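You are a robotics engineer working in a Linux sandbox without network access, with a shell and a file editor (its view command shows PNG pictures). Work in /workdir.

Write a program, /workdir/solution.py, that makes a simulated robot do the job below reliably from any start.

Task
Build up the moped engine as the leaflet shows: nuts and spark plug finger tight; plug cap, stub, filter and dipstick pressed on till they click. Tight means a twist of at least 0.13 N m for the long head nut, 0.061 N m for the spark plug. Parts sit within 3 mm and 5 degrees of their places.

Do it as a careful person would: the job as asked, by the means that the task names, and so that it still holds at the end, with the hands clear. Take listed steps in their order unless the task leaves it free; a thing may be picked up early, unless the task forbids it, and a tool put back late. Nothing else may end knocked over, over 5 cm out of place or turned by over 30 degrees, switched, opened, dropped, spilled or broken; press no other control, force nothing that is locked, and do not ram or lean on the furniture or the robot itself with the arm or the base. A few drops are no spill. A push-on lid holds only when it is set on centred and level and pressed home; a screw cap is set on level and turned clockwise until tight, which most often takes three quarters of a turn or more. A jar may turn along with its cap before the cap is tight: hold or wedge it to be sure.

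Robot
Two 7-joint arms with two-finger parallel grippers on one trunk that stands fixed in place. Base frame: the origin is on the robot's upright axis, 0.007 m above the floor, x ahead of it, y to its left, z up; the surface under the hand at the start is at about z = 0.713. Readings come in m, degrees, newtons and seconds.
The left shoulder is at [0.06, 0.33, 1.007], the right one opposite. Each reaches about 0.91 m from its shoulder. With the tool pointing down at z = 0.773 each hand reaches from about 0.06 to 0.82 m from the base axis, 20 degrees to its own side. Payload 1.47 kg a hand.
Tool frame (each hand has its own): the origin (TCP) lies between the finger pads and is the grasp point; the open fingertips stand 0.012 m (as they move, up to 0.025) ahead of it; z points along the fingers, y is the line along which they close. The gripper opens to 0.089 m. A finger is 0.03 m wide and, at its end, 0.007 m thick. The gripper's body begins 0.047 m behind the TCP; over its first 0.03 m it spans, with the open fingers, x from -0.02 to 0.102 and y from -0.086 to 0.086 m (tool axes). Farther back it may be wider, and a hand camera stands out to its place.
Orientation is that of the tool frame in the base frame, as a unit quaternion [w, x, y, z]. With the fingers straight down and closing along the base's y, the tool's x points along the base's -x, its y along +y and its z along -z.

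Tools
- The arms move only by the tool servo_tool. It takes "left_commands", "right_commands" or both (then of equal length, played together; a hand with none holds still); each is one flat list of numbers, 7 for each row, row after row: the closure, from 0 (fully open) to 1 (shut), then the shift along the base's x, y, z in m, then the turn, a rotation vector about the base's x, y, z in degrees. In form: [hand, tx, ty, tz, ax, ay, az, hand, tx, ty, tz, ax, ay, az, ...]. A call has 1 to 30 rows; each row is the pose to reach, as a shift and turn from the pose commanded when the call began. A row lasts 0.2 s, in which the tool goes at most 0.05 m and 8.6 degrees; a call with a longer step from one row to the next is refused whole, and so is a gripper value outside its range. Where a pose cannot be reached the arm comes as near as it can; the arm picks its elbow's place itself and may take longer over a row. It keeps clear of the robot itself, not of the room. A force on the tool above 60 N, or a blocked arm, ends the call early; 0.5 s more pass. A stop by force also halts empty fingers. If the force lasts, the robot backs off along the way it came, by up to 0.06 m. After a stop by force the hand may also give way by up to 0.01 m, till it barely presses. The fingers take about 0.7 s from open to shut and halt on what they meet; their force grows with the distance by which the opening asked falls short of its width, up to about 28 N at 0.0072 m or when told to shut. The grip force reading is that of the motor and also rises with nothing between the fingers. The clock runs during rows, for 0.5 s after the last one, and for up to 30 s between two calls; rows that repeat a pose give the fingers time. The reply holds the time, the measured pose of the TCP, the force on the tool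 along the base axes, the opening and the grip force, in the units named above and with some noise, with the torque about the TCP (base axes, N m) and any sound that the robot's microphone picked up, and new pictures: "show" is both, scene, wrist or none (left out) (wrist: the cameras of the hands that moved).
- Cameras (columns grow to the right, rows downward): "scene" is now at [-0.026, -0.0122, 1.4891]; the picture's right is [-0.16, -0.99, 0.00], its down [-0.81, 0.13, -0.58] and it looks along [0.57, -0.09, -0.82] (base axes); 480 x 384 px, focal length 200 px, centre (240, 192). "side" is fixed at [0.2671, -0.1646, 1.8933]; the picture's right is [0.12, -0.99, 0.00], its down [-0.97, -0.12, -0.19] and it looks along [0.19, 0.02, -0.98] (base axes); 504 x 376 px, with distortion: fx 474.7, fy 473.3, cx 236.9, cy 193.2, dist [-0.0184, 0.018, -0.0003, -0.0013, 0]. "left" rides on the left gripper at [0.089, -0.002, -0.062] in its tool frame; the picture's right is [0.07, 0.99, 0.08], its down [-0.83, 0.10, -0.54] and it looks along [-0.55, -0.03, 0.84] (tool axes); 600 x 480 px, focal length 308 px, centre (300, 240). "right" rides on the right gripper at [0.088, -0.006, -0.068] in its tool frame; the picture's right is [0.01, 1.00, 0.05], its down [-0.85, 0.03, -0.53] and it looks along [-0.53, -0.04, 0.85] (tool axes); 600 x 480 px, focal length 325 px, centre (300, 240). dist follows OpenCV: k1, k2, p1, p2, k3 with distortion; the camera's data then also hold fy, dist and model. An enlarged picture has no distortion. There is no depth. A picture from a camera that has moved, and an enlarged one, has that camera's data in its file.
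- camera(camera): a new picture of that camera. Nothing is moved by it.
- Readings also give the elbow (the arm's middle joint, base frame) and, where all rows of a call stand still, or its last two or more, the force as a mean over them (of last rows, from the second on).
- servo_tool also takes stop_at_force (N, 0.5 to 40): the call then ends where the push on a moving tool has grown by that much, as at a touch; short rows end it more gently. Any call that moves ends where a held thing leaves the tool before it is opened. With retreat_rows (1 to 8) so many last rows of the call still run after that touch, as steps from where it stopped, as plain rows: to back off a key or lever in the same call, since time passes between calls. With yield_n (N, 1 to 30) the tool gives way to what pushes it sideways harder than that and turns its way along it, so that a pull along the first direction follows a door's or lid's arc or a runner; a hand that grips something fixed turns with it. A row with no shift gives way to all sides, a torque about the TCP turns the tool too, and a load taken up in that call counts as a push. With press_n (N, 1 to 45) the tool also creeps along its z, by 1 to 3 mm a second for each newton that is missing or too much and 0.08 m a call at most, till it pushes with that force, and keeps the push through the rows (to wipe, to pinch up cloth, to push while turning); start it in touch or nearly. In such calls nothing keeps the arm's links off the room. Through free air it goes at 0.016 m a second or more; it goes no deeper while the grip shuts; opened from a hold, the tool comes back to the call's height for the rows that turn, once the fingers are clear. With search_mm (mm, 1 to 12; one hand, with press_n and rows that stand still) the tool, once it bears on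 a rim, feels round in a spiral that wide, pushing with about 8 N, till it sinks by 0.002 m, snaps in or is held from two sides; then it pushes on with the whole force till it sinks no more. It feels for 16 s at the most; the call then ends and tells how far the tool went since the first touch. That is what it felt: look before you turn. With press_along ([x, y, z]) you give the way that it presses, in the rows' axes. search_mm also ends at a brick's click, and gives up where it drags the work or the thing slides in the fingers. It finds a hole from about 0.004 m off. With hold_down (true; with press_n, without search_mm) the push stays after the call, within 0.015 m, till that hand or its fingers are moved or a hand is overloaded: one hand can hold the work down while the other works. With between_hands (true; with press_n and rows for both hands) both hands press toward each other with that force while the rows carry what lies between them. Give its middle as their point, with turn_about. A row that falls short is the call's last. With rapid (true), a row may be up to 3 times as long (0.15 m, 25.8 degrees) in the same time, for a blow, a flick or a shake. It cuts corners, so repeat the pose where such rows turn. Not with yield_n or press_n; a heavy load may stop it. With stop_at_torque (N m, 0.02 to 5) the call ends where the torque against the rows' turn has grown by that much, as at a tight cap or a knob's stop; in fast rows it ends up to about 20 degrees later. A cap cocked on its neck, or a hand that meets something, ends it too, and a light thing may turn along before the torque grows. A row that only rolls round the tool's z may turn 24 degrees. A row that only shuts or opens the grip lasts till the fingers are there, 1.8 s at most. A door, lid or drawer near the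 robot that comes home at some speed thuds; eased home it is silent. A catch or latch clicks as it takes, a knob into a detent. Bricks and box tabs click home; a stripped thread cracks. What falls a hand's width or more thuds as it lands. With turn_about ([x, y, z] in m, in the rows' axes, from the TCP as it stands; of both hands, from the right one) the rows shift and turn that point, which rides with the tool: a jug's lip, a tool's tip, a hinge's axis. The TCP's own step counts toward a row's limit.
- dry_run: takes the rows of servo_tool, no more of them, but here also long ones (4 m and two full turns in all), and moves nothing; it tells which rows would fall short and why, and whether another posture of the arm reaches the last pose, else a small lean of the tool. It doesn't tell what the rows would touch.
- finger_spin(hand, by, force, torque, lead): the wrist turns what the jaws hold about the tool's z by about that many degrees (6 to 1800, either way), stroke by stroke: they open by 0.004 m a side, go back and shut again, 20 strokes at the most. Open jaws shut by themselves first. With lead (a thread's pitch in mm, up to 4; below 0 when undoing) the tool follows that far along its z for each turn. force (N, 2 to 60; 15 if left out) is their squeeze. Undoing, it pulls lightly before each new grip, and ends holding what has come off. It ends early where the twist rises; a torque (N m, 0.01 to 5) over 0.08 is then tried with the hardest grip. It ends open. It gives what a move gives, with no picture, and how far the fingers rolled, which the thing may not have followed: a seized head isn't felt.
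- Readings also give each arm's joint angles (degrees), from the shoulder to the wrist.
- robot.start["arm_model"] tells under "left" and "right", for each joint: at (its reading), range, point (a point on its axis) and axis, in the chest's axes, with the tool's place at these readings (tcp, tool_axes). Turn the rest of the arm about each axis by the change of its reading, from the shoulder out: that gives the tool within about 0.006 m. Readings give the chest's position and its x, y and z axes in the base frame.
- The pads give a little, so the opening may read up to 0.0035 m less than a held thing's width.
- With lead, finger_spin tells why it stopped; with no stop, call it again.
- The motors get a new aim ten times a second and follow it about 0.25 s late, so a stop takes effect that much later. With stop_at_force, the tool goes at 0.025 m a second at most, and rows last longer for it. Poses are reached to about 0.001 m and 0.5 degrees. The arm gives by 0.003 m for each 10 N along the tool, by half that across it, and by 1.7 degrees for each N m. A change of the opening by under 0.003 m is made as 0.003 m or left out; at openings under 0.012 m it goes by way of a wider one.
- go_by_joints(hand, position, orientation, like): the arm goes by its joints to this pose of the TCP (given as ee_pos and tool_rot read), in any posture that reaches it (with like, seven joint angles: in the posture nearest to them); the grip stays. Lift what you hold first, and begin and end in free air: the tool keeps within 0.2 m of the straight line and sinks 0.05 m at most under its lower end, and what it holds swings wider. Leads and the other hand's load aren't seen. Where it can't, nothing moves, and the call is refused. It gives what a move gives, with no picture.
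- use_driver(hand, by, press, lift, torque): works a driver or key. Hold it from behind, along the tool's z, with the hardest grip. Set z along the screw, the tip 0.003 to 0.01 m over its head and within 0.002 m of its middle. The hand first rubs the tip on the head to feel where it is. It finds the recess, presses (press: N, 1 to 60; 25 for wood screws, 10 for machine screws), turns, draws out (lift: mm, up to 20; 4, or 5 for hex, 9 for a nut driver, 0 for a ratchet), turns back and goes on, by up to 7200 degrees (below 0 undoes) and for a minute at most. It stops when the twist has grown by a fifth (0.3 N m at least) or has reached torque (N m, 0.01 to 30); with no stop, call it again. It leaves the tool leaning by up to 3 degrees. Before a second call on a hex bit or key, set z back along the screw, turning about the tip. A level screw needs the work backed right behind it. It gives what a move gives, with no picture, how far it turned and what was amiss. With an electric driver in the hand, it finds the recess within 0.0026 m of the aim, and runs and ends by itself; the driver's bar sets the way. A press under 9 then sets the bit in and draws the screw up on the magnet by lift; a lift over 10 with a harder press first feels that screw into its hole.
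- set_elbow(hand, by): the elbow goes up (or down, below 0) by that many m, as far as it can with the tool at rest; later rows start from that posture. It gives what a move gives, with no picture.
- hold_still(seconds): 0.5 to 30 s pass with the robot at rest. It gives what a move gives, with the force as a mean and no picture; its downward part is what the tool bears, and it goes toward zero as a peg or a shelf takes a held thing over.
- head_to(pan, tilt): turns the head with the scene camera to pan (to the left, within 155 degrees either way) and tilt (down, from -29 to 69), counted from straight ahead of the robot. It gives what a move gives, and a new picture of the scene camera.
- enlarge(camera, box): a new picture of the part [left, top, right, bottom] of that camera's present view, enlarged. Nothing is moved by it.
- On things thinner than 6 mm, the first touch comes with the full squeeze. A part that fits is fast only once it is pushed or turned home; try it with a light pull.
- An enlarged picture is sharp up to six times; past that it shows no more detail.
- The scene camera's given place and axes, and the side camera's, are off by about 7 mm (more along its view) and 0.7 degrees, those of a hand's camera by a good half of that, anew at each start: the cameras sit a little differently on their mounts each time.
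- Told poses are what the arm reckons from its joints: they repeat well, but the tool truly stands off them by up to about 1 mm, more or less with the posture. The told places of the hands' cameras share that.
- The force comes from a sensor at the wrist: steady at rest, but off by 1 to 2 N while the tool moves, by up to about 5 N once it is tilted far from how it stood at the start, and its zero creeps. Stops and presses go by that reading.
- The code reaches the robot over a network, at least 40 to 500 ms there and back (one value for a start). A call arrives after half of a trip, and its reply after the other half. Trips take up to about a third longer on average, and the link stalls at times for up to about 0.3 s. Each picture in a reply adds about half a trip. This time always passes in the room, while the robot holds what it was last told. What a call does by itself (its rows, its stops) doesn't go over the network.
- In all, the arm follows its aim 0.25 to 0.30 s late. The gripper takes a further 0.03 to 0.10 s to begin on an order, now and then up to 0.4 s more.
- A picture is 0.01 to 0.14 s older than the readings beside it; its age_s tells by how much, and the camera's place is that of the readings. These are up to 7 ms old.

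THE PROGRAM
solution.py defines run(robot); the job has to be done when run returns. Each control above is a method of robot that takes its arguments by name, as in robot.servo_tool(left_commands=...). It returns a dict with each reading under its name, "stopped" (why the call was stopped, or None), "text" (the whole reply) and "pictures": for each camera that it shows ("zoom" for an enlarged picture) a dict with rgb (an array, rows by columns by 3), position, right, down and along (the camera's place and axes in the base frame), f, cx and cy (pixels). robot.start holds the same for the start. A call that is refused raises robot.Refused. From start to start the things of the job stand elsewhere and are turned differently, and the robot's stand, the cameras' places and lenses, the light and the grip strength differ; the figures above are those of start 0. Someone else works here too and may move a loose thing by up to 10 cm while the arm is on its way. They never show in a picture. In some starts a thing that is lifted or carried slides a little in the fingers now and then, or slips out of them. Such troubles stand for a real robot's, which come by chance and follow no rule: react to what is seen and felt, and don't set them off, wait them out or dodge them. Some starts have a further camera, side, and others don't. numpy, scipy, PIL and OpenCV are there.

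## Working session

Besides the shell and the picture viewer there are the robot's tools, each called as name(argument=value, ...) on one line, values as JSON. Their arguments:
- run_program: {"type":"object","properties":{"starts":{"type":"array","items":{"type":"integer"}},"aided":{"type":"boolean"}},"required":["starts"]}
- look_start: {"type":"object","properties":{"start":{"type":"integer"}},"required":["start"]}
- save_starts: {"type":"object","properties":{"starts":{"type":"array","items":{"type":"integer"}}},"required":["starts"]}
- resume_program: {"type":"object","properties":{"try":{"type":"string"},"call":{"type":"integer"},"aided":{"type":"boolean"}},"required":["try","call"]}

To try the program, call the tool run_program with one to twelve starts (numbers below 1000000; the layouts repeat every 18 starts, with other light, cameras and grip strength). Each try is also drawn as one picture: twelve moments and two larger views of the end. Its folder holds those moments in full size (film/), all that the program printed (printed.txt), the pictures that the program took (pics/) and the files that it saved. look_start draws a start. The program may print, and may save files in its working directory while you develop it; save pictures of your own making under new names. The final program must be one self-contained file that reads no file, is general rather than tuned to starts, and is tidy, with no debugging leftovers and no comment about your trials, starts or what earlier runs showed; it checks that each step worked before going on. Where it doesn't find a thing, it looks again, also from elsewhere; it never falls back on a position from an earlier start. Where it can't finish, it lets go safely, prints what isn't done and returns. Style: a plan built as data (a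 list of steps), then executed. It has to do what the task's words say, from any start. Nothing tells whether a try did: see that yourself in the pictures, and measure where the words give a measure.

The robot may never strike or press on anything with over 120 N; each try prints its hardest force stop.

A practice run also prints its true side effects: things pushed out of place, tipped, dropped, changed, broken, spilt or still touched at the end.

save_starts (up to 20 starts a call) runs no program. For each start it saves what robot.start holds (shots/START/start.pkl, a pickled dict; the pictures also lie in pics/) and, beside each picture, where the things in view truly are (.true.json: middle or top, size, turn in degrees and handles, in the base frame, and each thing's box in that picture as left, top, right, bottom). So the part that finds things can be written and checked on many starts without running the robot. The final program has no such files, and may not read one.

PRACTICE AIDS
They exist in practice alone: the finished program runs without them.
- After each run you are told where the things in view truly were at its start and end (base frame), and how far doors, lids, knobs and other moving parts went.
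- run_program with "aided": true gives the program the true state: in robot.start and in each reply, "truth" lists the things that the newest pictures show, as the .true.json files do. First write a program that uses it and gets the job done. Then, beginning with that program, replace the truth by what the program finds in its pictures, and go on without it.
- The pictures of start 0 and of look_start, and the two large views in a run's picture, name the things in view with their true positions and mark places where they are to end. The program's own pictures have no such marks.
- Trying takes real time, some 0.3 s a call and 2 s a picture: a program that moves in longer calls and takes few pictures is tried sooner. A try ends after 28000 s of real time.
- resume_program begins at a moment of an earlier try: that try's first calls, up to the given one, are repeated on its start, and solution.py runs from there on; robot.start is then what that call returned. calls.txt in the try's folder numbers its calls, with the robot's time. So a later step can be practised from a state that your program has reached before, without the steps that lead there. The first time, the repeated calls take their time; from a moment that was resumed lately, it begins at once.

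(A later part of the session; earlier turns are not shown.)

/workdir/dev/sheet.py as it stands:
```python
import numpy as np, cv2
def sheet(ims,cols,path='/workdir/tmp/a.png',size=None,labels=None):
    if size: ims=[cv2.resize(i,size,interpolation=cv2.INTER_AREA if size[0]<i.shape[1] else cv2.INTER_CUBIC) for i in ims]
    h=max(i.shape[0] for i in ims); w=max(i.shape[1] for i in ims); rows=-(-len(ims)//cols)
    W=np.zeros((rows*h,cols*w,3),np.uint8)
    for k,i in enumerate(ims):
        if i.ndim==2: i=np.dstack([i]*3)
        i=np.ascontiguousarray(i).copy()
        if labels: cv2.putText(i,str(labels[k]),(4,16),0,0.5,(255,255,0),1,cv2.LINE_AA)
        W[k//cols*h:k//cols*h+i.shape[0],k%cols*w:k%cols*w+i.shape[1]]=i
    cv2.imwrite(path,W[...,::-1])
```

```bash
cd /workdir && cat src/50_bench.py src/60_body.py
```

```text
# ---------------------------------------------------------------- finding things on the bench

def best(fits):
    return max(fits, key=lambda fit: fit.score)


def clearest(views, points, screens, count):
    """The views that show most of the points, and largest."""
    shares = [v.sees(points, screens).mean() ** 2 / v.pixel_size(points.mean(0)) for v in views]
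    return [views[k] for k in np.argsort(shares)[::-1][:count] if shares[k] > 0]


def tinted(tones, hue, width=24):
    """Where tones are of that hue (degrees), or without colour if there is none."""
    chroma = tones[..., 1] + 1j * tones[..., 2]
    if hue is None:
        return abs(chroma) < 0.17
    return (abs(chroma) > 0.14) & (abs(np.angle(chroma / np.exp(1j * np.radians(hue)), deg=True)) < width)


class Bench:
    """The table and what is known to stand on it."""

    def __init__(self):
        self.table = self.walls = self.engine = self.surveyed = self.leaflet = self.size = None
        self.parts, self.mounted, self.unexplored, self.shapes = [], [], [], {}
        self.stand = Thing(Shape(**STAND, size=MM), np.eye(4))

    def find_table(self, overview, views=()):
        """Finds the table, which has a wall at its back and one at its left."""
        top = Shape(**TABLE, size=MM)
        poses = [shift(0.62, 0, self.height if self.engine else 0.72) @ turn(Z, y) for y in np.arange(-18, 19, 1.5)]
        fit = search(top, poses, grid(0.28, 0.01), [overview], 8 * MM, count=200)[0]
        fit = refine(top, fit.pose, [overview, *views], (20, 20, 0 if self.engine else 8, 0, 0, 3), 25 * MM,
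                     self.things(), count=900)
        if fit.score < 0.2:
            raise Trouble("the table is not in view")
        self.table, self.walls = Thing(top, fit.pose), Thing(Shape(**WALLS, size=MM), fit.pose)

    @property
    def height(self):
        return self.table.pose[2, 3]

    def things(self, *but):
        return [t for t in (self.engine, self.leaflet, *self.parts) if t and t not in but]

    def all_of(self, *kinds):
        return [part for part in self.parts if part.kind.name in [kind.name for kind in kinds]]

    def crowding(self, group, but=()):
        """For each of the balls, the share of its room that something takes: 0 if none, from 1 on in touch."""
        flat = group.reshape(-1, 5)
        reach, gaps = flat[:, 3] + flat[:, 4], flat[:, 4].copy()
        for thing in [self.table, self.walls, self.stand, *self.unexplored, *self.things(*but)]:
            near = np.flatnonzero(norm(flat[:, :3] - thing.middle, axis=1) < thing.shape.radius + reach)
            gaps[near] = np.minimum(gaps[near], thing.distance(flat[near, :3]) - flat[near, 3])
        return (1 - gaps / flat[:, 4]).reshape(group.shape[:-1])

    def cells(self, step):
        """A grid over the table's top."""
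        x, y, _ = self.table.shape.corners.max(0)
        return apply(self.table.pose, np.mgrid[-x:x:step, -y:y:step, :1][..., 0].transpose(1, 2, 0))

    def tones(self, view):
        """A view's tones, counted from those of the bare table."""
        if view.ground is None:
            cells = self.cells(0.015).reshape(-1, 3)
            bare = view.project(cells[view.sees(cells, [self.engine, self.leaflet])])
            view.ground = np.median(sample(view.tones, bare) if len(bare) > 9 else view.tones[0], 0)
        return view.tones - view.ground

    def find_engine(self, views, spots):
        """Finds the engine, and by it the table's height and the size of the kit."""
        levels = self.height + np.arange(-30, 30) * MM
        over = spots[:, 2] - levels[:, None]
        level = levels[np.argmax(np.sum(abs(over) < 2.5 * MM, 1) - np.sum(abs(over + 15 * MM) < 11 * MM, 1))]
        found = []
        for size, tile in itertools.product((0.965, 1.03), grid(0.16, 0.16)):
            centre = np.r_[apply(self.table.pose, tile)[:2], level]
            poses = [shift(centre) @ turn(Z, heading(self.table.pose[:, 0]) + yaw) for yaw in range(-110, -69, 5)]
            near = clearest(views, centre + grid(0.1, 0.05) + 0.08 * Z, (), 4)
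            if near:
                found.append((search(Shape(**ENGINE, size=size * MM), poses, grid(0.08, 0.005), near, 2.5 * MM,
                                     count=150)[0], size))
        fits = []
        for fit, size in sorted(found, key=lambda f: -f[0].score)[:3]:
            near = clearest(views, apply(fit.pose, Shape(**ENGINE, size=MM).corners[::9]), (), 8)
            for reach in (6 * MM, 4 * MM, 2.5 * MM):
                fit = refine(Shape(**ENGINE, size=size * MM), fit.pose, near, (5, 5, 4, 0, 0, 3), reach, growth=0.03,
                             count=600)
                size *= fit.growth
            fits.append(fit._replace(growth=size))
        fit = best(fits)
        if fit.score < 0.35:
            raise Trouble("the engine is not in view")
        self.size, self.surveyed = fit.growth * MM, fit.pose
        self.engine = Thing(Shape(**ENGINE, size=self.size), fit.pose)
        self.table.pose = shift(Z * (fit.pose[2, 3] - self.height)) @ self.table.pose

    def find_leaflet(self, overview, views):
        plain = [overview.without_print(0.03)] + [view.without_print(0.08) for view in views]
        poses = [shift(0.78, 0, self.height) @ turn(Z, yaw) for yaw in range(-20, 21, 2)]
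        fits = []
        for size in np.arange(0.9, 1.12, 0.04) * MM:
            shape = Shape(**LEAFLET, size=size)
            fit = search(shape, poses, grid(0.3, 0.01), plain[:1], 7 * MM, count=200)[0]
            near = plain[:1] + clearest(plain[1:], apply(fit.pose, grid(0.22, 0.02, [Y])), [self.engine], 6)
            fit = search(shape, [fit.pose @ turn(Z, yaw) for yaw in range(-4, 5, 2)], grid(0.05, 0.004), near, 4 * MM,
                         [self.engine], 200)[0]
            fit = refine(shape, fit.pose, near, (15, 15, 0, 0, 1, 3), 12 * MM, [self.engine], growth=0.02)
            fits.append(fit._replace(growth=size * fit.growth))
        self.leaflet = Thing(Shape(**LEAFLET, size=best(fits).growth), best(fits).pose)

    def shape(self, kind):
        if kind.name not in self.shapes:
            self.shapes[kind.name] = Shape(**kind.drawing, size=self.size)
        return self.shapes[kind.name]

    def mosaic(self, views, cells, screens):
        """The mean of the tones that the views show at the cells, leaving out the screens."""
        total, weights = 0, 0.1
        for view in views:
            free = cv2.distanceTransform(np.pad(1 - view.cover(view.screens + screens), 1), cv2.DIST_L2, 3)
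            weight = view.flatten((free[1:-1, 1:-1] - 2).clip(0, 15) / 15, cells)
            weight *= (cells - view.eye) @ view.camera[:3, 2] > 0
            total, weights = total + view.flatten(self.tones(view), cells) * weight[..., None], weights + weight
        return total / weights[..., None]

    def hints(self, kind, tilt, support, views, screens):
        """Places that suggest such a thing, the best first: by its ring if it stands, else as a patch."""
        shape, step = self.shape(kind), 1.5 * MM
        ringed = kind.ring and not tilt
        z = self.size * kind.ring[1] if ringed else apply(resting(shape, tilt), shape.middle)[2]
        cells = self.cells(step) + Z * (support * MM + z)
        tones = self.mosaic(views, cells, screens)
        if ringed:
            v, u = np.mgrid[-20:21, -20:21]
            ring = np.exp(-(np.hypot(u, v) - self.size * kind.ring[0] / step) ** 2 + 2j * np.arctan2(v, u))
            field = edge_field(tones, 0.06) / abs(ring).sum()
            lure = cv2.filter2D(field[..., 0], -1, ring.real) + cv2.filter2D(field[..., 1], -1, ring.imag)
        else:
            lure = tinted(tones, kind.hue).astype(np.float32)
            if kind.hue is None:
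                brush = cv2.getStructuringElement(cv2.MORPH_ELLIPSE, (15, 15))
                lure = cv2.morphologyEx(tones[..., 0], cv2.MORPH_TOPHAT, brush) * (0.3 + 0.7 * lure)
            lure = cv2.GaussianBlur(lure, (0, 0), (0.25 if kind.ring else 0.45) * shape.radius / step)
        for thing in screens:
            margin = 12 * MM if thing is self.leaflet else 3 * MM
            near = norm(cells - thing.middle, axis=2) < thing.shape.radius + margin
            lure[near] *= thing.distance(cells[near]) > margin
        peaks = (lure == ndimage.maximum_filter(lure, int(min(1.6 * shape.radius, 0.05) / step))) & (lure > 0.015)
        peaks[:4] = peaks[-50:] = peaks[:, :8] = peaks[:, -16:] = False
        return cells[peaks][np.argsort(-lure[peaks])]

    def by_colour(self, kind, fit, views, screens):
        """The fit, marked down if little of the thing's face has the colour that it should have."""
        face = apply(fit.pose, self.size * disc(*kind.face, 12))
        tones = np.concatenate([sample(self.tones(v), v.project(face[v.sees(face, screens)])) for v in views])
        lit = tones[:, 0] + 0.6 * norm(tones[:, 1:], axis=1) > -0.25
        return fit._replace(score=fit.score * min(1, 2 * np.sum(lit & tinted(tones, kind.hue)) / max(len(tones), 1)))

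    def recognise(self, kind, place, views, rests, reach, screens):
        """The best fit of such a thing that rests within reach of a place."""
        shape, fits = self.shape(kind), []
        step = np.clip(shape.radius / 25, 1.2 * MM, 2.4 * MM)
        for tilt, support in rests:
            yaws = np.arange(0, 360 if tilt % 180 else kind.period + 1e-3, 6 if shape.radius > 0.03 else 12)
            poses = [shift(*place[:2], self.height + support * MM) @ turn(Z, y) @ resting(shape, tilt) for y in yaws]
            fits += search(shape, poses, grid(reach, step), views[:4], 0.7 * step, screens, 70)[:4]
        window, growth = (2.5 * MM, 0) if kind.ring else (8 * MM, 0.05)
        fits = [refine(shape, fit.pose, views, (3, 3, 1, 0, 0, 8), window, screens, growth=growth, count=120)
                for fit in sorted(fits, key=lambda fit: -fit.score)[:4]]
        return best(self.by_colour(kind, fit, views, screens) for fit in fits)

    def find(self, kind, views, count):
        """Fits of things of that kind, other than the known ones, the likeliest first."""
        shape, fits = self.shape(kind), []
        for tilt, support in kind.rests:
            if sum(fit.score > 0.4 for fit in fits) >= count:
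                break
            screens = self.things(*self.all_of(PEG_BOARD, GASKET_REST)) if support > 10 else self.things()
            reach = 4 * MM if kind.ring and not tilt else min(shape.radius / 2, 25 * MM)
            for place in self.hints(kind, tilt, support, views, screens)[:2 * count + (3 if kind.hue else 7)]:
                near = clearest(views, place + grid(shape.radius, shape.radius), screens, 6)
                if near:
                    fit = self.recognise(kind, place, near, [(tilt, support)], reach, screens)
                    if all(t.distance(apply(fit.pose, [Z * kind.face[1] * self.size]))[0] > 2 * MM for t in screens):
                        fits.append(fit)
        apart = []
        for fit in sorted(fits, key=lambda fit: -fit.score):
            if all(shape.distance(apply(inv(other.pose) @ fit.pose, [shape.middle]))[0] > 4 * MM for other in apart):
                apart.append(fit)
        return apart

    def find_kit(self, views):
        """Adds whatever the views show of the things that are not yet known."""
        for kind, count in KIT:
            missing = count - len(self.all_of(kind))
            for fit in self.find(kind, views, missing)[:missing]:
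                if fit.score > 0.24:
                    self.parts.append(Thing(Shape(**kind.drawing, size=self.size * fit.growth), fit.pose, kind))
        gaskets = [g.middle for g in self.all_of(BASE_GASKET, HEAD_GASKET) if 0.01 < g.top - self.height < 0.025]
        if len(gaskets) == 2 and not self.all_of(GASKET_REST):
            at = shift(*np.mean(gaskets, 0)[:2], self.height) @ turn(Z, heading(gaskets[0] - gaskets[1]) + 90)
            self.parts.append(Thing(Shape(**GASKET_REST.drawing, size=MM), at, GASKET_REST))

    def sight_engine(self, view):
        """Corrects the place of the engine, with all that is on it, to where a hand sees it from close by."""
        drawing = {key: list(group) for key, group in ENGINE.items()}
        for part in self.mounted:
            inside = inv(self.engine.pose) @ part.pose
            for key, group in part.kind.drawing.items():
                drawing[key] += [apply(inside, solid * self.size) / self.size for solid in group]
        shape, screens = Shape(**drawing, size=self.size), self.things(self.engine, *self.mounted)
        fit = search(shape, [self.surveyed], grid(4 * MM, 0.8 * MM, (X, Y, Z)), [view], 0.5 * MM, screens, 2000)[0]
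        fit = refine(shape, fit.pose, [view], (1, 1, 1, 0, 0, 0.1), MM, screens, count=4000)
        note("engine", Thing(shape, self.surveyed), fit, [view], screens=screens)
        if fit.score > 0.25:
            change = fit.pose @ inv(self.engine.pose)
            for thing in (self.engine, *self.mounted):
                thing.pose = change @ thing.pose


# ---------------------------------------------------------------- the robot's body

FULL_GAP = 88.7 * MM
HALF_FINGER = 15 * MM


def fingertip(gap):
    """How far the fingertips stand ahead of the TCP at this opening."""
    return np.sqrt(0.055 ** 2 - (gap / 2 - 0.0089) ** 2) - 0.0308


def finger_boxes(gap):
    """Both fingers as boxes in the tool frame: low corner, high corner and the room that each should have (mm)."""
    g, t = gap / 2 / MM, fingertip(gap) / MM
    one = [((-15, g, t - 16), (15, g + 8, t), 4), ((-15, g, t - 36), (15, g + 14, t - 16), 5),
           ((-15, g, t - 48), (15, g + 24, t - 36), 7), ((-8, g, -100), (8, g + 42, t - 48), 10)]
    return one + [((a[0], -b[1], a[2]), (b[0], -a[1], b[2]), room) for a, b, room in one]


PALM_BOXES = [((-20, -52, -90), (20, 52, -47), 10), ((-38, -55, -150), (38, 55, -77), 12),
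              ((-52, -25, -125), (-25, 25, -85), 12)]


def balls(low, high, room, finest=12):
    """A box as balls along its surface: rows of centre, radius and the room that it should have (m)."""
    low, high = np.array(low, float), np.array(high, float)
    radius = min((high - low).min() / 2, finest)
    counts = np.ceil((high - low - 2 * radius) / (1.5 * radius + 2) - 1e-6).astype(int) + 1
    index = np.indices(counts).reshape(3, -1).T
    index = index[((index == 0) | (index == counts - 1)).any(1)]
    centres = low + radius + index / np.maximum(counts - 1, 1) * (high - low - 2 * radius)
    return np.c_[centres, np.tile((radius, room), (len(centres), 1))] * MM


@lru_cache
def hand_balls(gap, eye):
    stalk = np.c_[np.linspace((30 * MM, 0, -115 * MM), eye, 8), np.tile((8 * MM, 12 * MM), (8, 1))]
    return np.concatenate([*(balls(*box, finest=box[2] - 2) for box in finger_boxes(gap)),
                           *(balls(*box) for box in PALM_BOXES), stalk, [[*eye, 21 * MM, 12 * MM]]])


@lru_cache
def finger_shape(gap):
    return Shape(bulk=[block(b[0] - a[0], b[1] - a[1], a[2], b[2], at=((a[0] + b[0]) / 2, (a[1] + b[1]) / 2))
                       for a, b, _ in finger_boxes(gap) + PALM_BOXES[:1]], size=MM)


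def carried(poses, group):
    """A group of balls at each of the poses."""
    moved = np.tile(group, (len(poses), 1, 1))
    moved[..., :3] = group[:, :3] @ poses[:, :3, :3].transpose(0, 2, 1) + poses[:, None, :3, 3]
    return moved


class Chain:
    """An arm's kinematics, worked out for many sets of joint angles at once."""

    # Balls round the links: the joint that each is counted from, its offsets along joint axes, and its radius (mm).
    LINKS = [(0, {2: 80, 1: 60}, 60), (0, {2: 160, 1: 15}, 62), (0, {2: 230}, 58), (3, {}, 58), (3, {3: -65}, 58),
             (4, {4: -320, 3: -65}, 55), (4, {4: -260, 3: -40}, 55), (4, {4: -200, 3: -15}, 55),
             (4, {4: -140, 5: -20}, 55), (4, {4: -80, 5: -70}, 48), (4, {5: -65}, 55), (4, {}, 55),
             (6, {6: -90}, 52), (6, {6: -30}, 58)]

    def __init__(self, model, chest):
        self.at = np.array(model["at"])
        self.low, self.high = np.array(model["range"]).T
        self.points, self.axes = apply(chest, model["point"]), unit(model["axis"]) @ chest[:3, :3].T
        self.tool = chest @ pose(Rotation.from_matrix(np.transpose(model["tool_axes"])).as_matrix(), model["tcp"])
        self.shoulder, self.sense = self.points[0], np.sign(self.axes[0, 2])

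    def forward(self, joints):
        """The tool's poses, and the joints' points and axes."""
        T = np.tile(np.eye(4), (len(joints), 1, 1))
        points, axes = [], []
        for point, axis, by in zip(self.points, self.axes, np.radians(joints - self.at).T[:, :, None, None]):
            points.append(T[:, :3, :3] @ point + T[:, :3, 3])
            axes.append(T[:, :3, :3] @ axis)
            cross = np.cross(np.eye(3), axis)
            T[:, :3, :3] = T[:, :3, :3] @ (np.eye(3) + np.sin(by) * cross + (1 - np.cos(by)) * (cross @ cross))
            T[:, :3, 3] = points[-1] - T[:, :3, :3] @ point
        return T @ self.tool, np.stack(points, 1), np.stack(axes, 1)

    def rates(self, joints):
        T, points, axes = self.forward(joints)
        return T, np.concatenate([np.cross(axes, T[:, None, :3, 3] - points), 0.25 * axes], 2)

    def solve(self, targets, joints, swivel=1.0, rounds=30):
        """Joint angles near the given ones that reach the targets, and whether they do."""
        joints, busy = np.array(joints, float), np.arange(len(joints))
        for _ in range(rounds):
            T, rates = self.rates(joints[busy])
            error = np.c_[targets[busy, :3, 3] - T[:, :3, 3], 0.25 * np.radians(turn_between(T, targets[busy]))]
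            rates[:, 2] *= swivel
            step = rates @ np.linalg.solve(rates.transpose(0, 2, 1) @ rates + 1e-4 * np.eye(6), error[..., None])
            step = np.degrees(step[..., 0])
            joints[busy] += step / np.maximum(1, abs(step[:, :6]).max(1, keepdims=True) / 20)
            joints[:, :6] = joints.clip(self.low + 4, self.high - 4)[:, :6]
            busy = busy[norm(error, axis=1) > 0.3 * MM]
            if not len(busy):
                break
        return joints, ~np.isin(np.arange(len(joints)), busy)

    def postures(self, targets):
        """Ways to reach the targets: for each the number of its target, and its joint angles."""
        wrists = targets[:, :3, 3] - 0.25 * targets[:, :3, 2] - self.shoulder
        seeds = np.array([(k, self.sense * heading(wrist) - swivel, 10, swivel, 100, roll, bend, 0)
                          for k, wrist in enumerate(wrists) if norm(wrist) < 0.73
                          for swivel in (0, -22, 22, -50, 50)
                          for roll, bend in ((0, 70), (0, -30), (-100, 60), (100, 60))]).reshape(-1, 8)
        index = seeds[:, 0].astype(int)
        if not len(index):
            return index, seeds[:, 1:]
        joints, reached = self.solve(targets[index], seeds[:, 1:], swivel=0)
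        joints[:, 6] = (joints[:, 6] + 180) % 360 - 180
        index, joints = index[reached], joints[reached]
        distinct = np.unique(np.c_[index, joints // 15], axis=0, return_index=True)[1]
        return index[distinct], joints[distinct]

    def strain(self, joints):
        """0 for an easy posture, 1 where a joint is at its end or the arm can hardly move some way."""
        slack = np.minimum(joints - self.low, self.high - joints).min(1)
        agility = np.linalg.svd(self.rates(joints)[1], compute_uv=False)[:, -1]
        return np.maximum(1 - slack / 20, 1 - agility / 0.1).clip(0)

    def links(self, joints):
        _, points, axes = self.forward(joints)
        links = np.zeros((len(joints), len(self.LINKS), 5))
        for k, (joint, offsets, radius) in enumerate(self.LINKS):
            links[:, k, :3] = points[:, joint] + sum(self.sense * by * MM * axes[:, a] for a, by in offsets.items())
            links[:, k, 3:] = radius * MM, 60 * MM
        return links
```

```bash
cd /workdir && cat dev/build.py dev/harness.py dev/m_first.py dev/lg.sh dev/spy.sh dev/notes.py dev/state.py dev/par.sh; ls runs/021_start23 | head -30
```

```text
"""build.py main.py [state.pkl]"""
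import sys,glob,zlib,base64,pickle
s=''.join(open(f).read() for f in sorted(glob.glob('/workdir/src/*.py')))
if len(sys.argv)>1:
    st=None
    if len(sys.argv)>2:
        raw=open(sys.argv[2],'rb').read(); st=base64.b64encode(zlib.compress(raw)).decode(); print('call',pickle.loads(raw)['n'])
    s+=f'\nSTATE = {st!r}\n'+open('/workdir/dev/harness.py').read()+open(sys.argv[1]).read()
compile(s,'solution.py','exec'); open('/workdir/solution.py','w').write(s)
import pickle, base64, zlib, time, traceback, io
np.set_printoptions(suppress=True, linewidth=200, precision=4)
DEV = dict(n=0, t=0, k=0, t0=time.time())
import builtins
LOG = open('log.txt', 'w')
def print(*a, file=None, flush=True):
    builtins.print(*a, file=file or LOG, flush=True)
class Spy:
    def __init__(self, robot): self._r = robot; self.start = robot.start; self.Refused = robot.Refused; self.log = open('spy.txt', 'w')
    def __getattr__(self, name):
        f = getattr(self._r, name)
        def g(**kw):
            DEV['n'] += 1
            try: r = f(**kw)
            except self._r.Refused as ex:
                print(f"  [{DEV['n']}] {name} REFUSED {ex}", np.round(kw.get('like', 0)), [a.joints.round() for a in DEV['job'].arms]); DEV['n'] -= 1; raise
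            DEV['t'] = r.get('time_s', DEV['t']); DEV['truth'] = r.get('truth') or DEV.get('truth')
            h = kw.get('hand') or ('left' if 'left_commands' in kw else 'right')
            short = {k: (np.round(v[-7:], 4).tolist(), len(v) // 7) if k.endswith('commands') else np.round(v, 3).tolist() if isinstance(v, list) else v for k, v in kw.items()}
            std = ('text', 'pictures', 'truth', 'time_s', 'chest position', 'chest axes', 'head pan, tilt')
            extra = {k: v for k, v in r.items() if k not in std and not k.startswith(('left_', 'right_', 'stopped ')) and 'joints allow' not in k and v is not None}
            own = {k[len(h) + 1:]: v for k, v in r.items() if k.startswith(h + '_') and 'elbow' not in k}
            print(DEV['n'], DEV['t'], name, short, '->', own, extra, file=self.log, flush=True)
            if name not in ('camera', 'enlarge', 'head_to') and extra: print(f"  [{DEV['n']}]", ' | '.join(f"{'' if k == 'stopped' else k + ': '}{str(v).split('; the commanded')[0]}" for k, v in extra.items()).replace('the force on the tool changed by as much as was asked', 'F').replace('stopped in ', '').replace('it sank and bears again, or is held from two sides', 'SANK').replace(f'the {h} tool went since the first touch', 'went').replace('the twist at the wrist rose to the torque asked for', 'TIGHT'))
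            if name == 'go_by_joints' and abs(np.array(kw['like']) - own['joint angles']).max() > 12: print('  POSTURE', short['like'], own['joint angles'])
            return r
        return g
def note(tag, thing, fit, views, frame=np.eye(4), screens=None):
    DEV['k'] += 1; name = f"n{DEV['n']:04d}_{DEV['k']:03d}_{tag}"
    if fit is not None:
        d = (apply(fit.pose, thing.shape.middle) - thing.middle) @ frame[:3, :3] / MM
        print(f"  {name} {fit.score:.2f}", d.round(1), (turn_between(thing.pose, fit.pose) @ frame[:3, :3]).round(1) if tag == 'grip' else round(angle(fit.pose[:3, 2], Z), 1) if tag == 'after' else '')
    v = views[-1]; im = np.ascontiguousarray(v.rgb).copy()
    for T, col in ((thing.pose, (255, 0, 255)),) + (((fit.pose, (0, 255, 0)),) if fit is not None else ()):
        for u, w in outline(thing.shape, T, v, 2500 if thing.kind is None else 400, DEV['job'].bench.things(thing) if screens is None else screens)[1]: im[int(w), int(u)] = col
    cv2.imwrite(name + '.jpg', im[..., ::-1], [1, 92])
    pickle.dump(dict(tag=tag, kind=thing.kind and thing.kind.name, pose=thing.pose, fit=fit and tuple(fit), frame=frame, size=DEV['job'].bench.size,
                     things=[(t.kind and t.kind.name, t.pose) for t in DEV['job'].bench.things(thing)], engine=DEV['job'].bench.engine.pose, truth=DEV.get('truth'), mounted=[(t.kind.name, t.pose) for t in DEV['job'].bench.mounted],
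                     views=[dict(rgb=x.rgb, f=x.f, cx=x.centre[0], cy=x.centre[1], camera=x.camera, tool=x.screens[0].pose, gap=2 * abs(x.screens[0].shape.corners[:8, 1]).min()) for x in views]), open(name + '.pkl', 'wb'))
def save_state(job, tag):
    b = job.bench
    def th(t, drawing): return (t.shape.radius / Shape(**drawing).radius, t.pose)
    st = dict(size=b.size, table=b.table.pose, engine=b.engine.pose, surveyed=b.surveyed, leaflet=th(b.leaflet, LEAFLET), parts=[(p.kind.name, *th(p, p.kind.drawing)) for p in b.parts],
              mounted=[b.parts.index(p) for p in job.bench.mounted], arms=[(a.mount, a.fix, a.closure, a.eye, a.lens['f'], vars(a.chain)) for a in job.arms], n=DEV['n'])
    pickle.dump(st, open(f'state_{tag}.pkl', 'wb'))
def load_state(robot, st):
    K = {k.name: k for k in globals().values() if isinstance(k, Kind)}
    job = Job.__new__(Job); job.robot = robot; b = job.bench = Bench(); b.size = st['size']; b.surveyed = st.get('surveyed', st['engine'])
    b.table, b.walls = Thing(Shape(**TABLE, size=MM), st['table']), Thing(Shape(**WALLS, size=MM), st['table'])
    b.engine, b.leaflet = Thing(Shape(**ENGINE, size=b.size), st['engine']), Thing(Shape(**LEAFLET, size=st['leaflet'][0]), st['leaflet'][1])
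    b.parts = [Thing(Shape(**K[n].drawing, size=s), T, K[n]) for n, s, T in st['parts']]
    job.bench.mounted = [b.parts[k] for k in st['mounted']]; job.arms = []; DEV['n'] = st['n']; r = robot.hold_still(seconds=0.5)
    for name, (mount, fix, cl, eye, f, chain) in zip(('right', 'left'), st['arms']):
        a = Arm.__new__(Arm); a.robot, a.bench, a.name, a.side = robot, b, name, 1 if name == 'left' else -1
        a.chain = Chain.__new__(Chain); vars(a.chain).update(chain); a.read(r); a.lens = dict(rgb=np.zeros((480, 600, 3), 'u1'), f=f, cx=300, cy=240)
        a.mounts, a.fix, a.eye, a.closure, a.held, a.grip = [mount] * 20, fix, eye, cl, None, None; a.aim = a.tool; a.clicks = 0; job.arms.append(a)
    job.arms[0].other, job.arms[1].other = job.arms[::-1]
    job.last = job.arms[0]
    return job
def begin(robot):
    robot = Spy(robot)
    if STATE: job = DEV['job'] = load_state(robot, pickle.loads(zlib.decompress(base64.b64decode(STATE))))
    else:
        job = DEV['job'] = Job(robot); job.survey(); save_state(job, 0)
        print('survey', DEV['n'], DEV['t'], round(job.bench.size / MM, 3), job.bench.engine.pose[:3, 3], len(job.bench.parts))
    return job
def steps(job, upto=99):
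    for k in range(len(job.bench.mounted), min(upto, len(PLAN))):
        print(f"STEP {k} {PLAN[k].kind.name} call {DEV['n']} t {DEV['t']} real {time.time() - DEV['t0']:.0f}", flush=True)
        try: job.do(PLAN[k])
        except Trouble as ex:
            print('TROUBLE', ex, [f.name for f in traceback.extract_tb(ex.__traceback__)]); return False
        save_state(job, k + 1)
    return True
def run(robot):
    job = begin(robot); steps(job)
#!/bin/bash
# lg.sh run [from-regexp] [to-regexp]: compact log, one line per step
sed -n "/${2:-.}/,/${3:-^NEVER}/p" /workdir/runs/$1/log.txt | sed -E 's/n0*([0-9]+)_[0-9]+_//; s/ +/ /g; s/\[ /[/g; s/ \]/]/g; s/-0\.([] ])/0\1/g; s/\.([] ])/\1/g; s/\b0\./\./g; s/ \((left|right) hand\)//; s/, /,/g; s/row [0-9]+: //; s/fingers rolled: //; s/ \| strokes: [0-9]+//; s/ $//; s/REFUSED it found.*/REFUSED/; s/(hover [.0-9]+) .*/\1/; s/^ //' | tr '\n' ';' | sed 's/STEP/\nSTEP/g'; echo
#!/bin/bash
# spy.sh run from to
awk -v a=$2 -v b=$3 '$1>=a && $1<=b' /workdir/runs/$1/spy.txt | sed -E "s/'tool_rot': \[[^]]*\], //; s/, 'joint angles': \[[^]]*\]//; s/\"(left|right) joints allow[^]]*\],? ?//; s/; the commanded.*//; s/'position.*'like'//; s/['{}]//g; s/_commands//; s/wrist_force/F/; s/finger_//; s/grasp_force/gf/; s/servo_tool //; s/the force on the tool changed by as much as was asked/force/; s/, / /g" | cut -c1-${4:-260}
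exec(open('/workdir/dev/state.py').read())
def load_note(f):
    d=pickle.load(open(f,'rb')); d['V']=[View(v,v['camera'],[Thing(finger_shape(round(v['gap'],4)),v['tool'])]) for v in d['views']]; d['name']=f.split('start')[-1][:-4]; return d
def notes(run,pat='*'): return [load_note(f) for f in sorted(glob.glob(f'/workdir/runs/{run}/n*{pat}.pkl'))]
exec(open('/workdir/dev/load.py').read())
KINDS={k.name:k for k in globals().values() if isinstance(k,Kind)}
def load_views(s):
    d=wide_data(s); c=d['log'][0]; ov=View(c,told_pose(c))
    V=[mkview(s,c) for c in d['log'] if c['tag']=='survey']
    for v in V: v.screens=[Thing(finger_shape(v.c['gap']),v.tool)]
    return d,ov,V
#!/bin/bash
(python $1 18 19 20 21 22 23 24 25 26 > tmp/o1 2>&1 & python $1 27 28 29 30 31 32 33 34 35 > tmp/o2 2>&1; wait; cat tmp/o1 tmp/o2)
calls.txt
film
film.png
log.txt
n0042_001_locate.jpg
n0042_001_locate.pkl
n0045_002_hover.jpg
n0045_002_hover.pkl
n0053_003_grip.jpg
n0053_003_grip.pkl
n0054_004_engine.jpg
n0054_004_engine.pkl
n0059_005_in.jpg
n0059_005_in.pkl
n0062_006_engine.jpg
n0062_006_engine.pkl
n0062_007_after.jpg
n0062_007_after.pkl
n0065_008_locate.jpg
n0065_008_locate.pkl
n0068_009_hover.jpg
n0068_009_hover.pkl
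n0076_010_grip.jpg
n0076_010_grip.pkl
n0077_011_engine.jpg
n0077_011_engine.pkl
n0082_012_in.jpg
n0082_012_in.pkl
n0085_013_engine.jpg
n0085_013_engine.pkl
```

```bash
cd /workdir && dev/lg.sh 021_start23 'STEP 7'; dev/lg.sh 021_start33 'STEP 8'
```

```text
STEP 7 washer call 195 t 309.9 real 385;locate .80 [.7 .5 .6];plan .14 right 10;hover .71;gripped 15.8 [.2 -.3 -3.2];grip .85 [-.1 -.1 .3] [.1 2.5 0];engine .67 [-.1 -1.2 1.7];low 4.0 felt [-.1 .2 4.3];engine .73 [-.2 -1.4 1.1];after .76 [-.2 0 .1] .5;
STEP 8 head nut call 217 t 335.9 real 415;locate .71 [1.2 -.8 1.8];plan .96 right 54;hover .68;[228] F;gripped 14.9 [.2 .3 .4];[232] go_by_joints REFUSED;grip .73 [-.5 .1 -.4] [-.2 -.1 .2];engine .63 [.5 -3.7 1.9];[240] F;low -2.5 felt [.3 1.4 5.2];engine .76 [.6 -1.8 1.5];after .55 [.1 .1 5.8] .2;[250] 1160.0;[251] TIGHT | 925.0;spun [-.1 .3 -7.2];engine .76 [.4 -1.2 1.3];after .57 [0 0 .1] .4;
STEP 9 head nut call 253 t 523.6 real 600;locate .72 [1.1 -.1 1.8];plan 1.79 right 0;hover .63;[262] F;gripped 14.9 [-.1 .1 .1];grip .68 [.9 .1 -.1] [.1 .5 .2];engine .26 [-1.2 2 2.2];[272] F;low 3.0 felt [-1.5 1.4 13.4];grip .56 [0 -.2 -.5] [0 1.6 .2];[274] SANK | went: [-.0006,.003,-.0114];searched [-1.4 4.6 1.4];engine .77 [.4 -1.9 1.1];after .16 [0 -.1 0] .8;[283] F;[284] the jaws are shut,and hold nothing | .0;spun [.1 -.2 12];engine .75 [.4 -1.3 1.5];after .15 [0 0 .2] .1;
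STEP 10 head nut call 286 t 570.1 real 652;locate .73 [.4 -1.6 1.3];plan 1.42 right 10;hover .65;[295] F;gripped 14.9 [0 .5 .5];[299] go_by_joints REFUSED;grip .00 [0 0 0] [0 0 0];engine .09 [1.2 .7 1.5];[306] F;low 8.0 felt [-.1 .6 16.1];grip .00 [0 0 0] [0 0 0];[308] SANK | went: [-.0023,.005,-.0071];searched [-2.7 7.3 8.9];[309] F;pushed [-3.2 7 9];TROUBLE the place is out of the right arm's reach;locate .72 [2.6 -5.9 1.1];plan .04 left 0;hover .34;TROUBLE the head nut has been moved;locate .73 [.2 -.5 1];plan .04 left 0;hover .36;TROUBLE the head nut has been moved;TROUBLE gave up ['steps','do'];

STEP 8 head nut call 216 t 362.1 real 473;locate .66 [3.3 .8 .4];plan 1.57 right 10;hover .66;[225] F;gripped 14.9 [-.3 0 1];grip .41 [.3 .1 -.2] [-.1 2.8 .6];engine .42 [1.6 .1 .5];[235] F;low 6.0 felt [.5 -.4 12.4];grip .25 [.4 .1 .1] [-.2 0 -.2];[237] SANK | went: [-.002,.002,-.0072];searched [-1.2 1 5.4];engine .65 [.1 .8 .5];after .55 [.2 .2 5.6] .2;[247] 990.0;[248] 1080.0;[249] TIGHT | 11.0;spun [.2 0 -6.1];engine .57 [-.1 .7 1.2];after .47 [.1 -.1 -.4] .3;
STEP 9 head nut call 251 t 558.1 real 696;locate .58 [.3 -4.8 .3];plan .79 right 54;hover .51;[262] F;gripped 14.9 [.2 0 1];[268] go_by_joints REFUSED;[268] go_by_joints REFUSED;[270] go_by_joints REFUSED;grip .43 [.7 .3 .2] [.4 2.4 -.2];engine .47 [1.3 -2 1.5];[277] F;low 5.0 felt [-.1 -.4 16.1];grip .43 [-.1 .2 .6] [-.2 2 .2];[279] SANK | went: [.0068,-.0042,-.0093];searched [7 -4.1 6.5];[281] heard: thud;engine .75 [.3 .5 .5];after .09 [0 0 -1.8] .2;[289] it turns too hard,or the strokes slip,at about .17 N m | 515.0;spun [-.4 .8 .1];engine .64 [.2 .5 .4];after .06 [-.1 0 7.7] .4;
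STEP 10 head nut call 291 t 697.6 real 797;locate .58 [-1.4 -.8 .5];plan 1.05 right 54;[297] go_by_joints REFUSED;[298] go_by_joints REFUSED;[299] go_by_joints REFUSED;[300] go_by_joints REFUSED;TROUBLE the right arm found no way;locate .61 [3.7 2.6 0];plan .75 right 42;hover .48;[308] F;gripped 14.9 [-.2 -.1 .5];grip .67 [-.4 .1 .8] [0 1 0];engine .37 [-1.4 1.8 .1];[318] F;low .5 felt [.3 .4 13.1];grip .00 [0 0 0] [0 0 0];[320] went: [-.0012,.0003,-.002];searched [1.7 .1 5.2];engine .43 [0 .8 0];after .61 [.1 -.1 5.9] .1;[330] 1110.0;[331] TIGHT | 903.0;spun [.2 .1 -6.9];engine .62 [-.2 .6 1.1];after .50 [0 0 -.7] .3;
STEP 11 head nut call 333 t 916.5 real 983;locate .61 [3.7 4 .8];plan .85 right 42;hover .58;[342] F;gripped 14.9 [-.2 .1 1.6];grip .69 [0 .2 -.6] [.2 .6 0];engine .44 [.9 .8 .1];[352] F;low .5 felt [-.3 -.1 6];engine .57 [.2 .5 .5];after .54 [0 .1 5.6] .2;[362] 1170.0;[363] TIGHT | 849.0;spun [-.1 .2 -5.6];engine .60 [.3 .1 .6];after .51 [.1 .1 .3] .2;
STEP 12 spark plug call 365 t 1093.1 real 1144;locate .72 [.1 .3 -.2];plan .92 right 54;hover .65;[374] F;gripped 11.8 [.1 0 1];grip .66 [.5 .2 -.8] [-.4 -2.3 .3];engine .36 [1.6 -.4 1];[384] F;low 6.5 felt [.5 .2 11.5];grip .77 [1.4 .1 -1.4] [-.2 -1.6 .1];grip .59 [-1 0 1.1] [-.3 .5 .2];engine .37 [1.2 -.3 .8];[392] F;low 6.0 felt [.3 .4 11.6];grip .58 [0 0 -.2] [.3 -.1 -.2];[394] SANK | went: [-.0019,.0002,-.0079];searched [-1.9 .9 4.2];engine .55 [0 .2 .5];after .57 [-.2 -.3 6.1] .5;[404] 990.0;[405] TIGHT | 258.0;spun [-1.3 .4 -5.2];engine .59 [.6 .5 .8];after .40 [-.1 .2 1.8] .8;
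STEP 13 plug cap call 407 t 1247.8 real 1392;locate .96 [.1 .1 -.2];plan .69 right 42;hover .96;gripped 20.5 [.7 .2 .2];grip .88 [.8 .4 .4] [.1 -.5 0];engine .36 [0 .7 -1];[425] F;low -.5 felt [.3 .1 22.4];[426] F;pushed [.4 .2 21.7];engine .61 [.5 .4 .5];after .83 [-.3 -.4 11.3] .2;[435] F;pressed 10 [.3 .5 2.7] [-1.82 -1.22 9.22];pressed 20 [2.3 .8 1.5] [-1.99 -1.92 17.71];pressed 30 [2.4 .9 1.4] [-4.29 -4.18 28.4];pressed 45 [2.7 .9 1.2] [-9.3 -7.88 42.92];[440] the held thing left the tool;TROUBLE the right arm stopped: stopped in the held thing left the tool; the commanded pose is now the measured one;locate .50 [-.1 2 .2];plan .03 right 0;hover .41;TROUBLE the plug cap has been moved;locate .49 [-.2 0 .5];plan .03 right 0;hover .39;TROUBLE the plug cap has been moved;TROUBLE gave up ['steps','do'];
```

```bash
cd /workdir && ls runs/021_start23 | grep -E 'n0(26|27|30)' | grep jpg; ls runs/021_start33 | grep -E 'n02(7|8)' | grep jpg; ls runs/021_start18 | grep -E 'n03(0|1)' | grep jpg; cat dev/show.py
```

```text
n0268_068_grip.jpg
n0269_069_engine.jpg
n0273_070_grip.jpg
n0275_071_in.jpg
n0302_078_grip.jpg
n0303_079_engine.jpg
n0307_080_grip.jpg
n0273_069_grip.jpg
n0274_070_engine.jpg
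n0278_071_grip.jpg
n0280_072_in.jpg
n0286_073_engine.jpg
n0286_074_after.jpg
n0311_077_grip.jpg
n0312_078_engine.jpg
n0316_079_grip.jpg
n0318_080_in.jpg
"""show.py cols width files..."""
import sys,cv2; sys.path.insert(0,'/workdir/dev')
from sheet import sheet
c,w=int(sys.argv[1]),int(sys.argv[2]); F=sys.argv[3:]
sheet([cv2.imread(f)[...,::-1] for f in F],c,size=(w,w*4//5),labels=[f.split('start')[-1][:-4] for f in F])
```

View /workdir/start0/pics/000_scene.png

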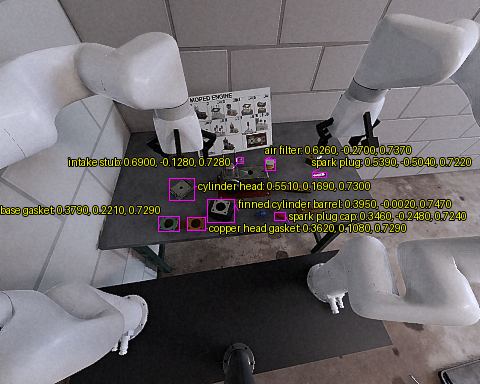

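```bash
cd /workdir && python dev/show.py 4 400 runs/021_start23/n0268_068_grip.jpg runs/021_start23/n0269_069_engine.jpg runs/021_start23/n0302_078_grip.jpg runs/021_start23/n0303_079_engine.jpg runs/021_start33/n0273_069_grip.jpg runs/021_start33/n0274_070_engine.jpg runs/021_start33/n0278_071_grip.jpg runs/021_start33/n0280_072_in.jpg runs/021_start18/n0311_077_grip.jpg runs/021_start18/n0312_078_engine.jpg runs/021_start18/n0316_079_grip.jpg runs/021_start18/n0318_080_in.jpg; ls; ls runs | head -50 | tr '\n' ' '; ls tmp | head -50 | tr '\n' ' '
```

```text
data
dev
pics
runs
shots
solution.py
src
start0
tmp
002_start0 003_start0 005_start4 006_start5 007_start4 008_start0 008_start1 008_start13 009_start18 009_start19 009_start20 009_start21 009_start22 009_start23 009_start24 009_start25 009_start26 009_start27 009_start28 009_start29 010_start30 010_start31 010_start32 010_start33 010_start34 010_start35 011_start23 011_start29 012_start29 013_start23 013_start29 014_start18 014_start23 014_start29 015_start29 016_start23 017_start23 018_start23 019_start23 020_start23 021_start18 021_start23 021_start33 a.png b.png eng4.pkl geo4.pkl m18.png m19.png m20.png m21.png m22.png m23.png m24.png m25.png m26.png m27.png m28.png m29.png m30.png m31.png m32.png m33.png m34.png m35.png map18.png map19.png map20.png map21.png map22.png map23.png map24.png map25.png map26.png map27.png map28.png map29.png map30.png map31.png map32.png map33.png map34.png map35.png o1 o2 r.py side0.png side1.png 
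```

View /workdir/tmp/a.png

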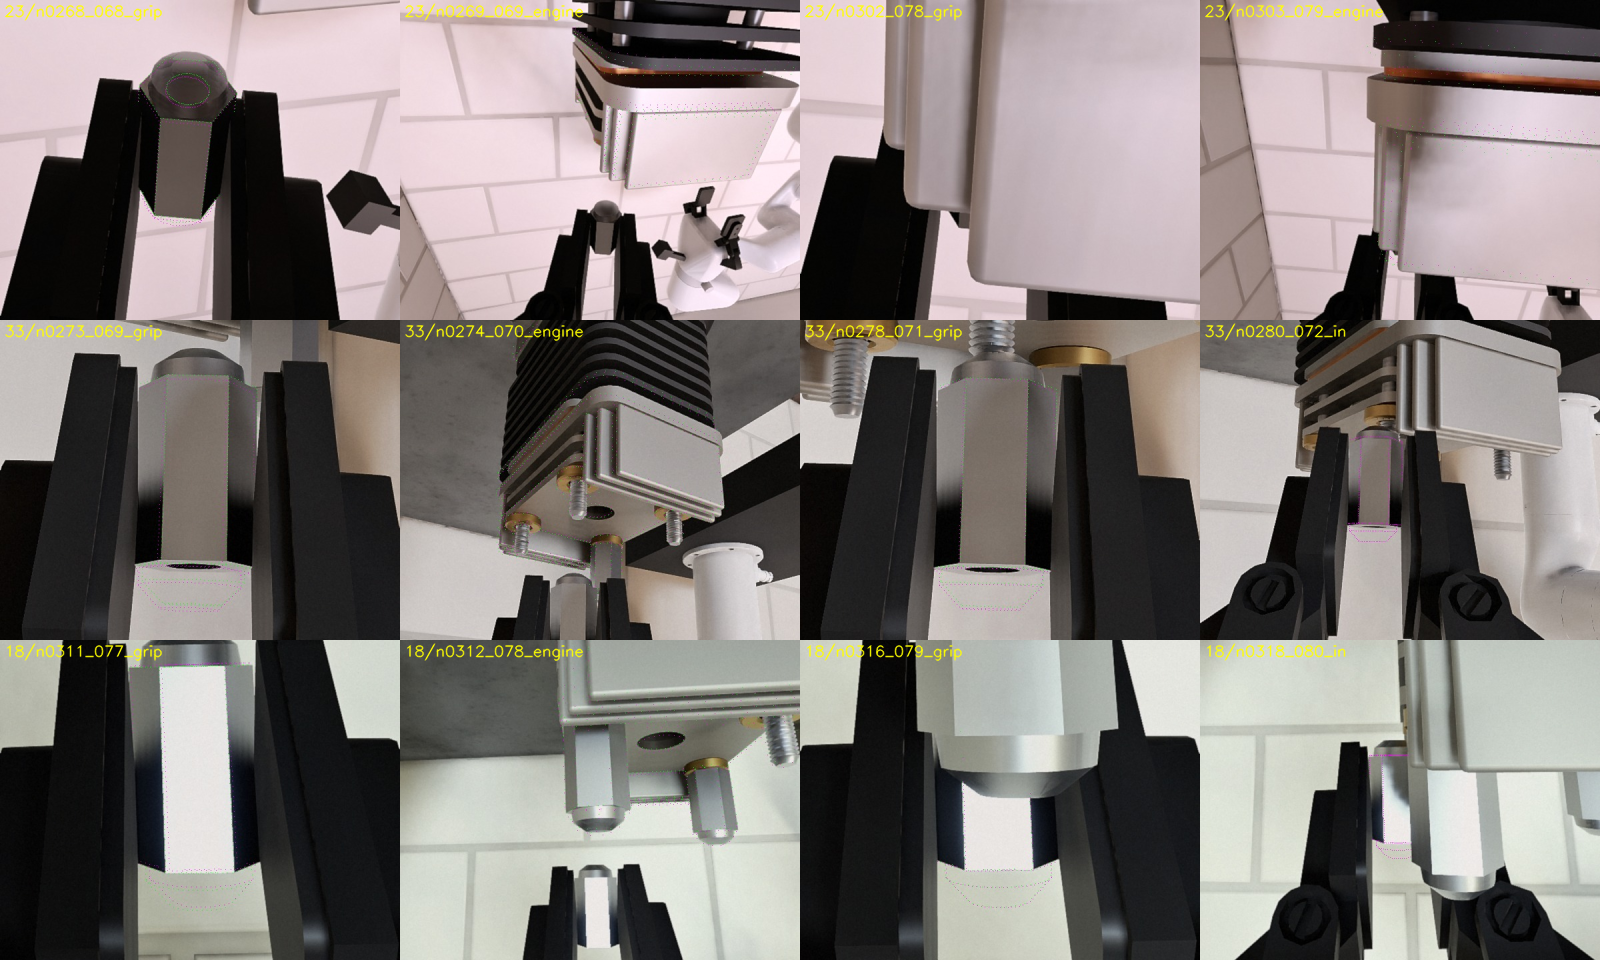

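```bash
cd /workdir; ls runs/002_start0/pics | head -40 | tr '\n' ' '; ls runs/003_start0/ runs/003_start0/pics | head -60 | tr '\n' ' '
```

```text
000_left.json 000_left.png 000_right.json 000_right.png 000_scene.json 000_scene.png 000_side.json 000_side.png 001_scene.json 001_scene.png 002_zoom.json 002_zoom.png 003_zoom.json 003_zoom.png 004_zoom.json 004_zoom.png 005_zoom.json 005_zoom.png runs/003_start0/: calls.txt film film.png pics printed.txt solution.py  runs/003_start0/pics: 000_left.json 000_left.png 000_right.json 000_right.png 000_scene.json 000_scene.png 000_side.json 000_side.png 002_right.json 002_right.png 002_scene.json 002_scene.png 003_zoom.json 003_zoom.png 005_scene.json 005_scene.png 006_zoom.json 006_zoom.png 007_scene.json 007_scene.png 008_zoom.json 008_zoom.png 009_zoom.json 009_zoom.png 
```

```bash
cd /workdir && python dev/show.py 3 480 runs/002_start0/pics/00[2345]_zoom.png runs/003_start0/pics/00[36]_zoom.png
```

```text
(no output)
```

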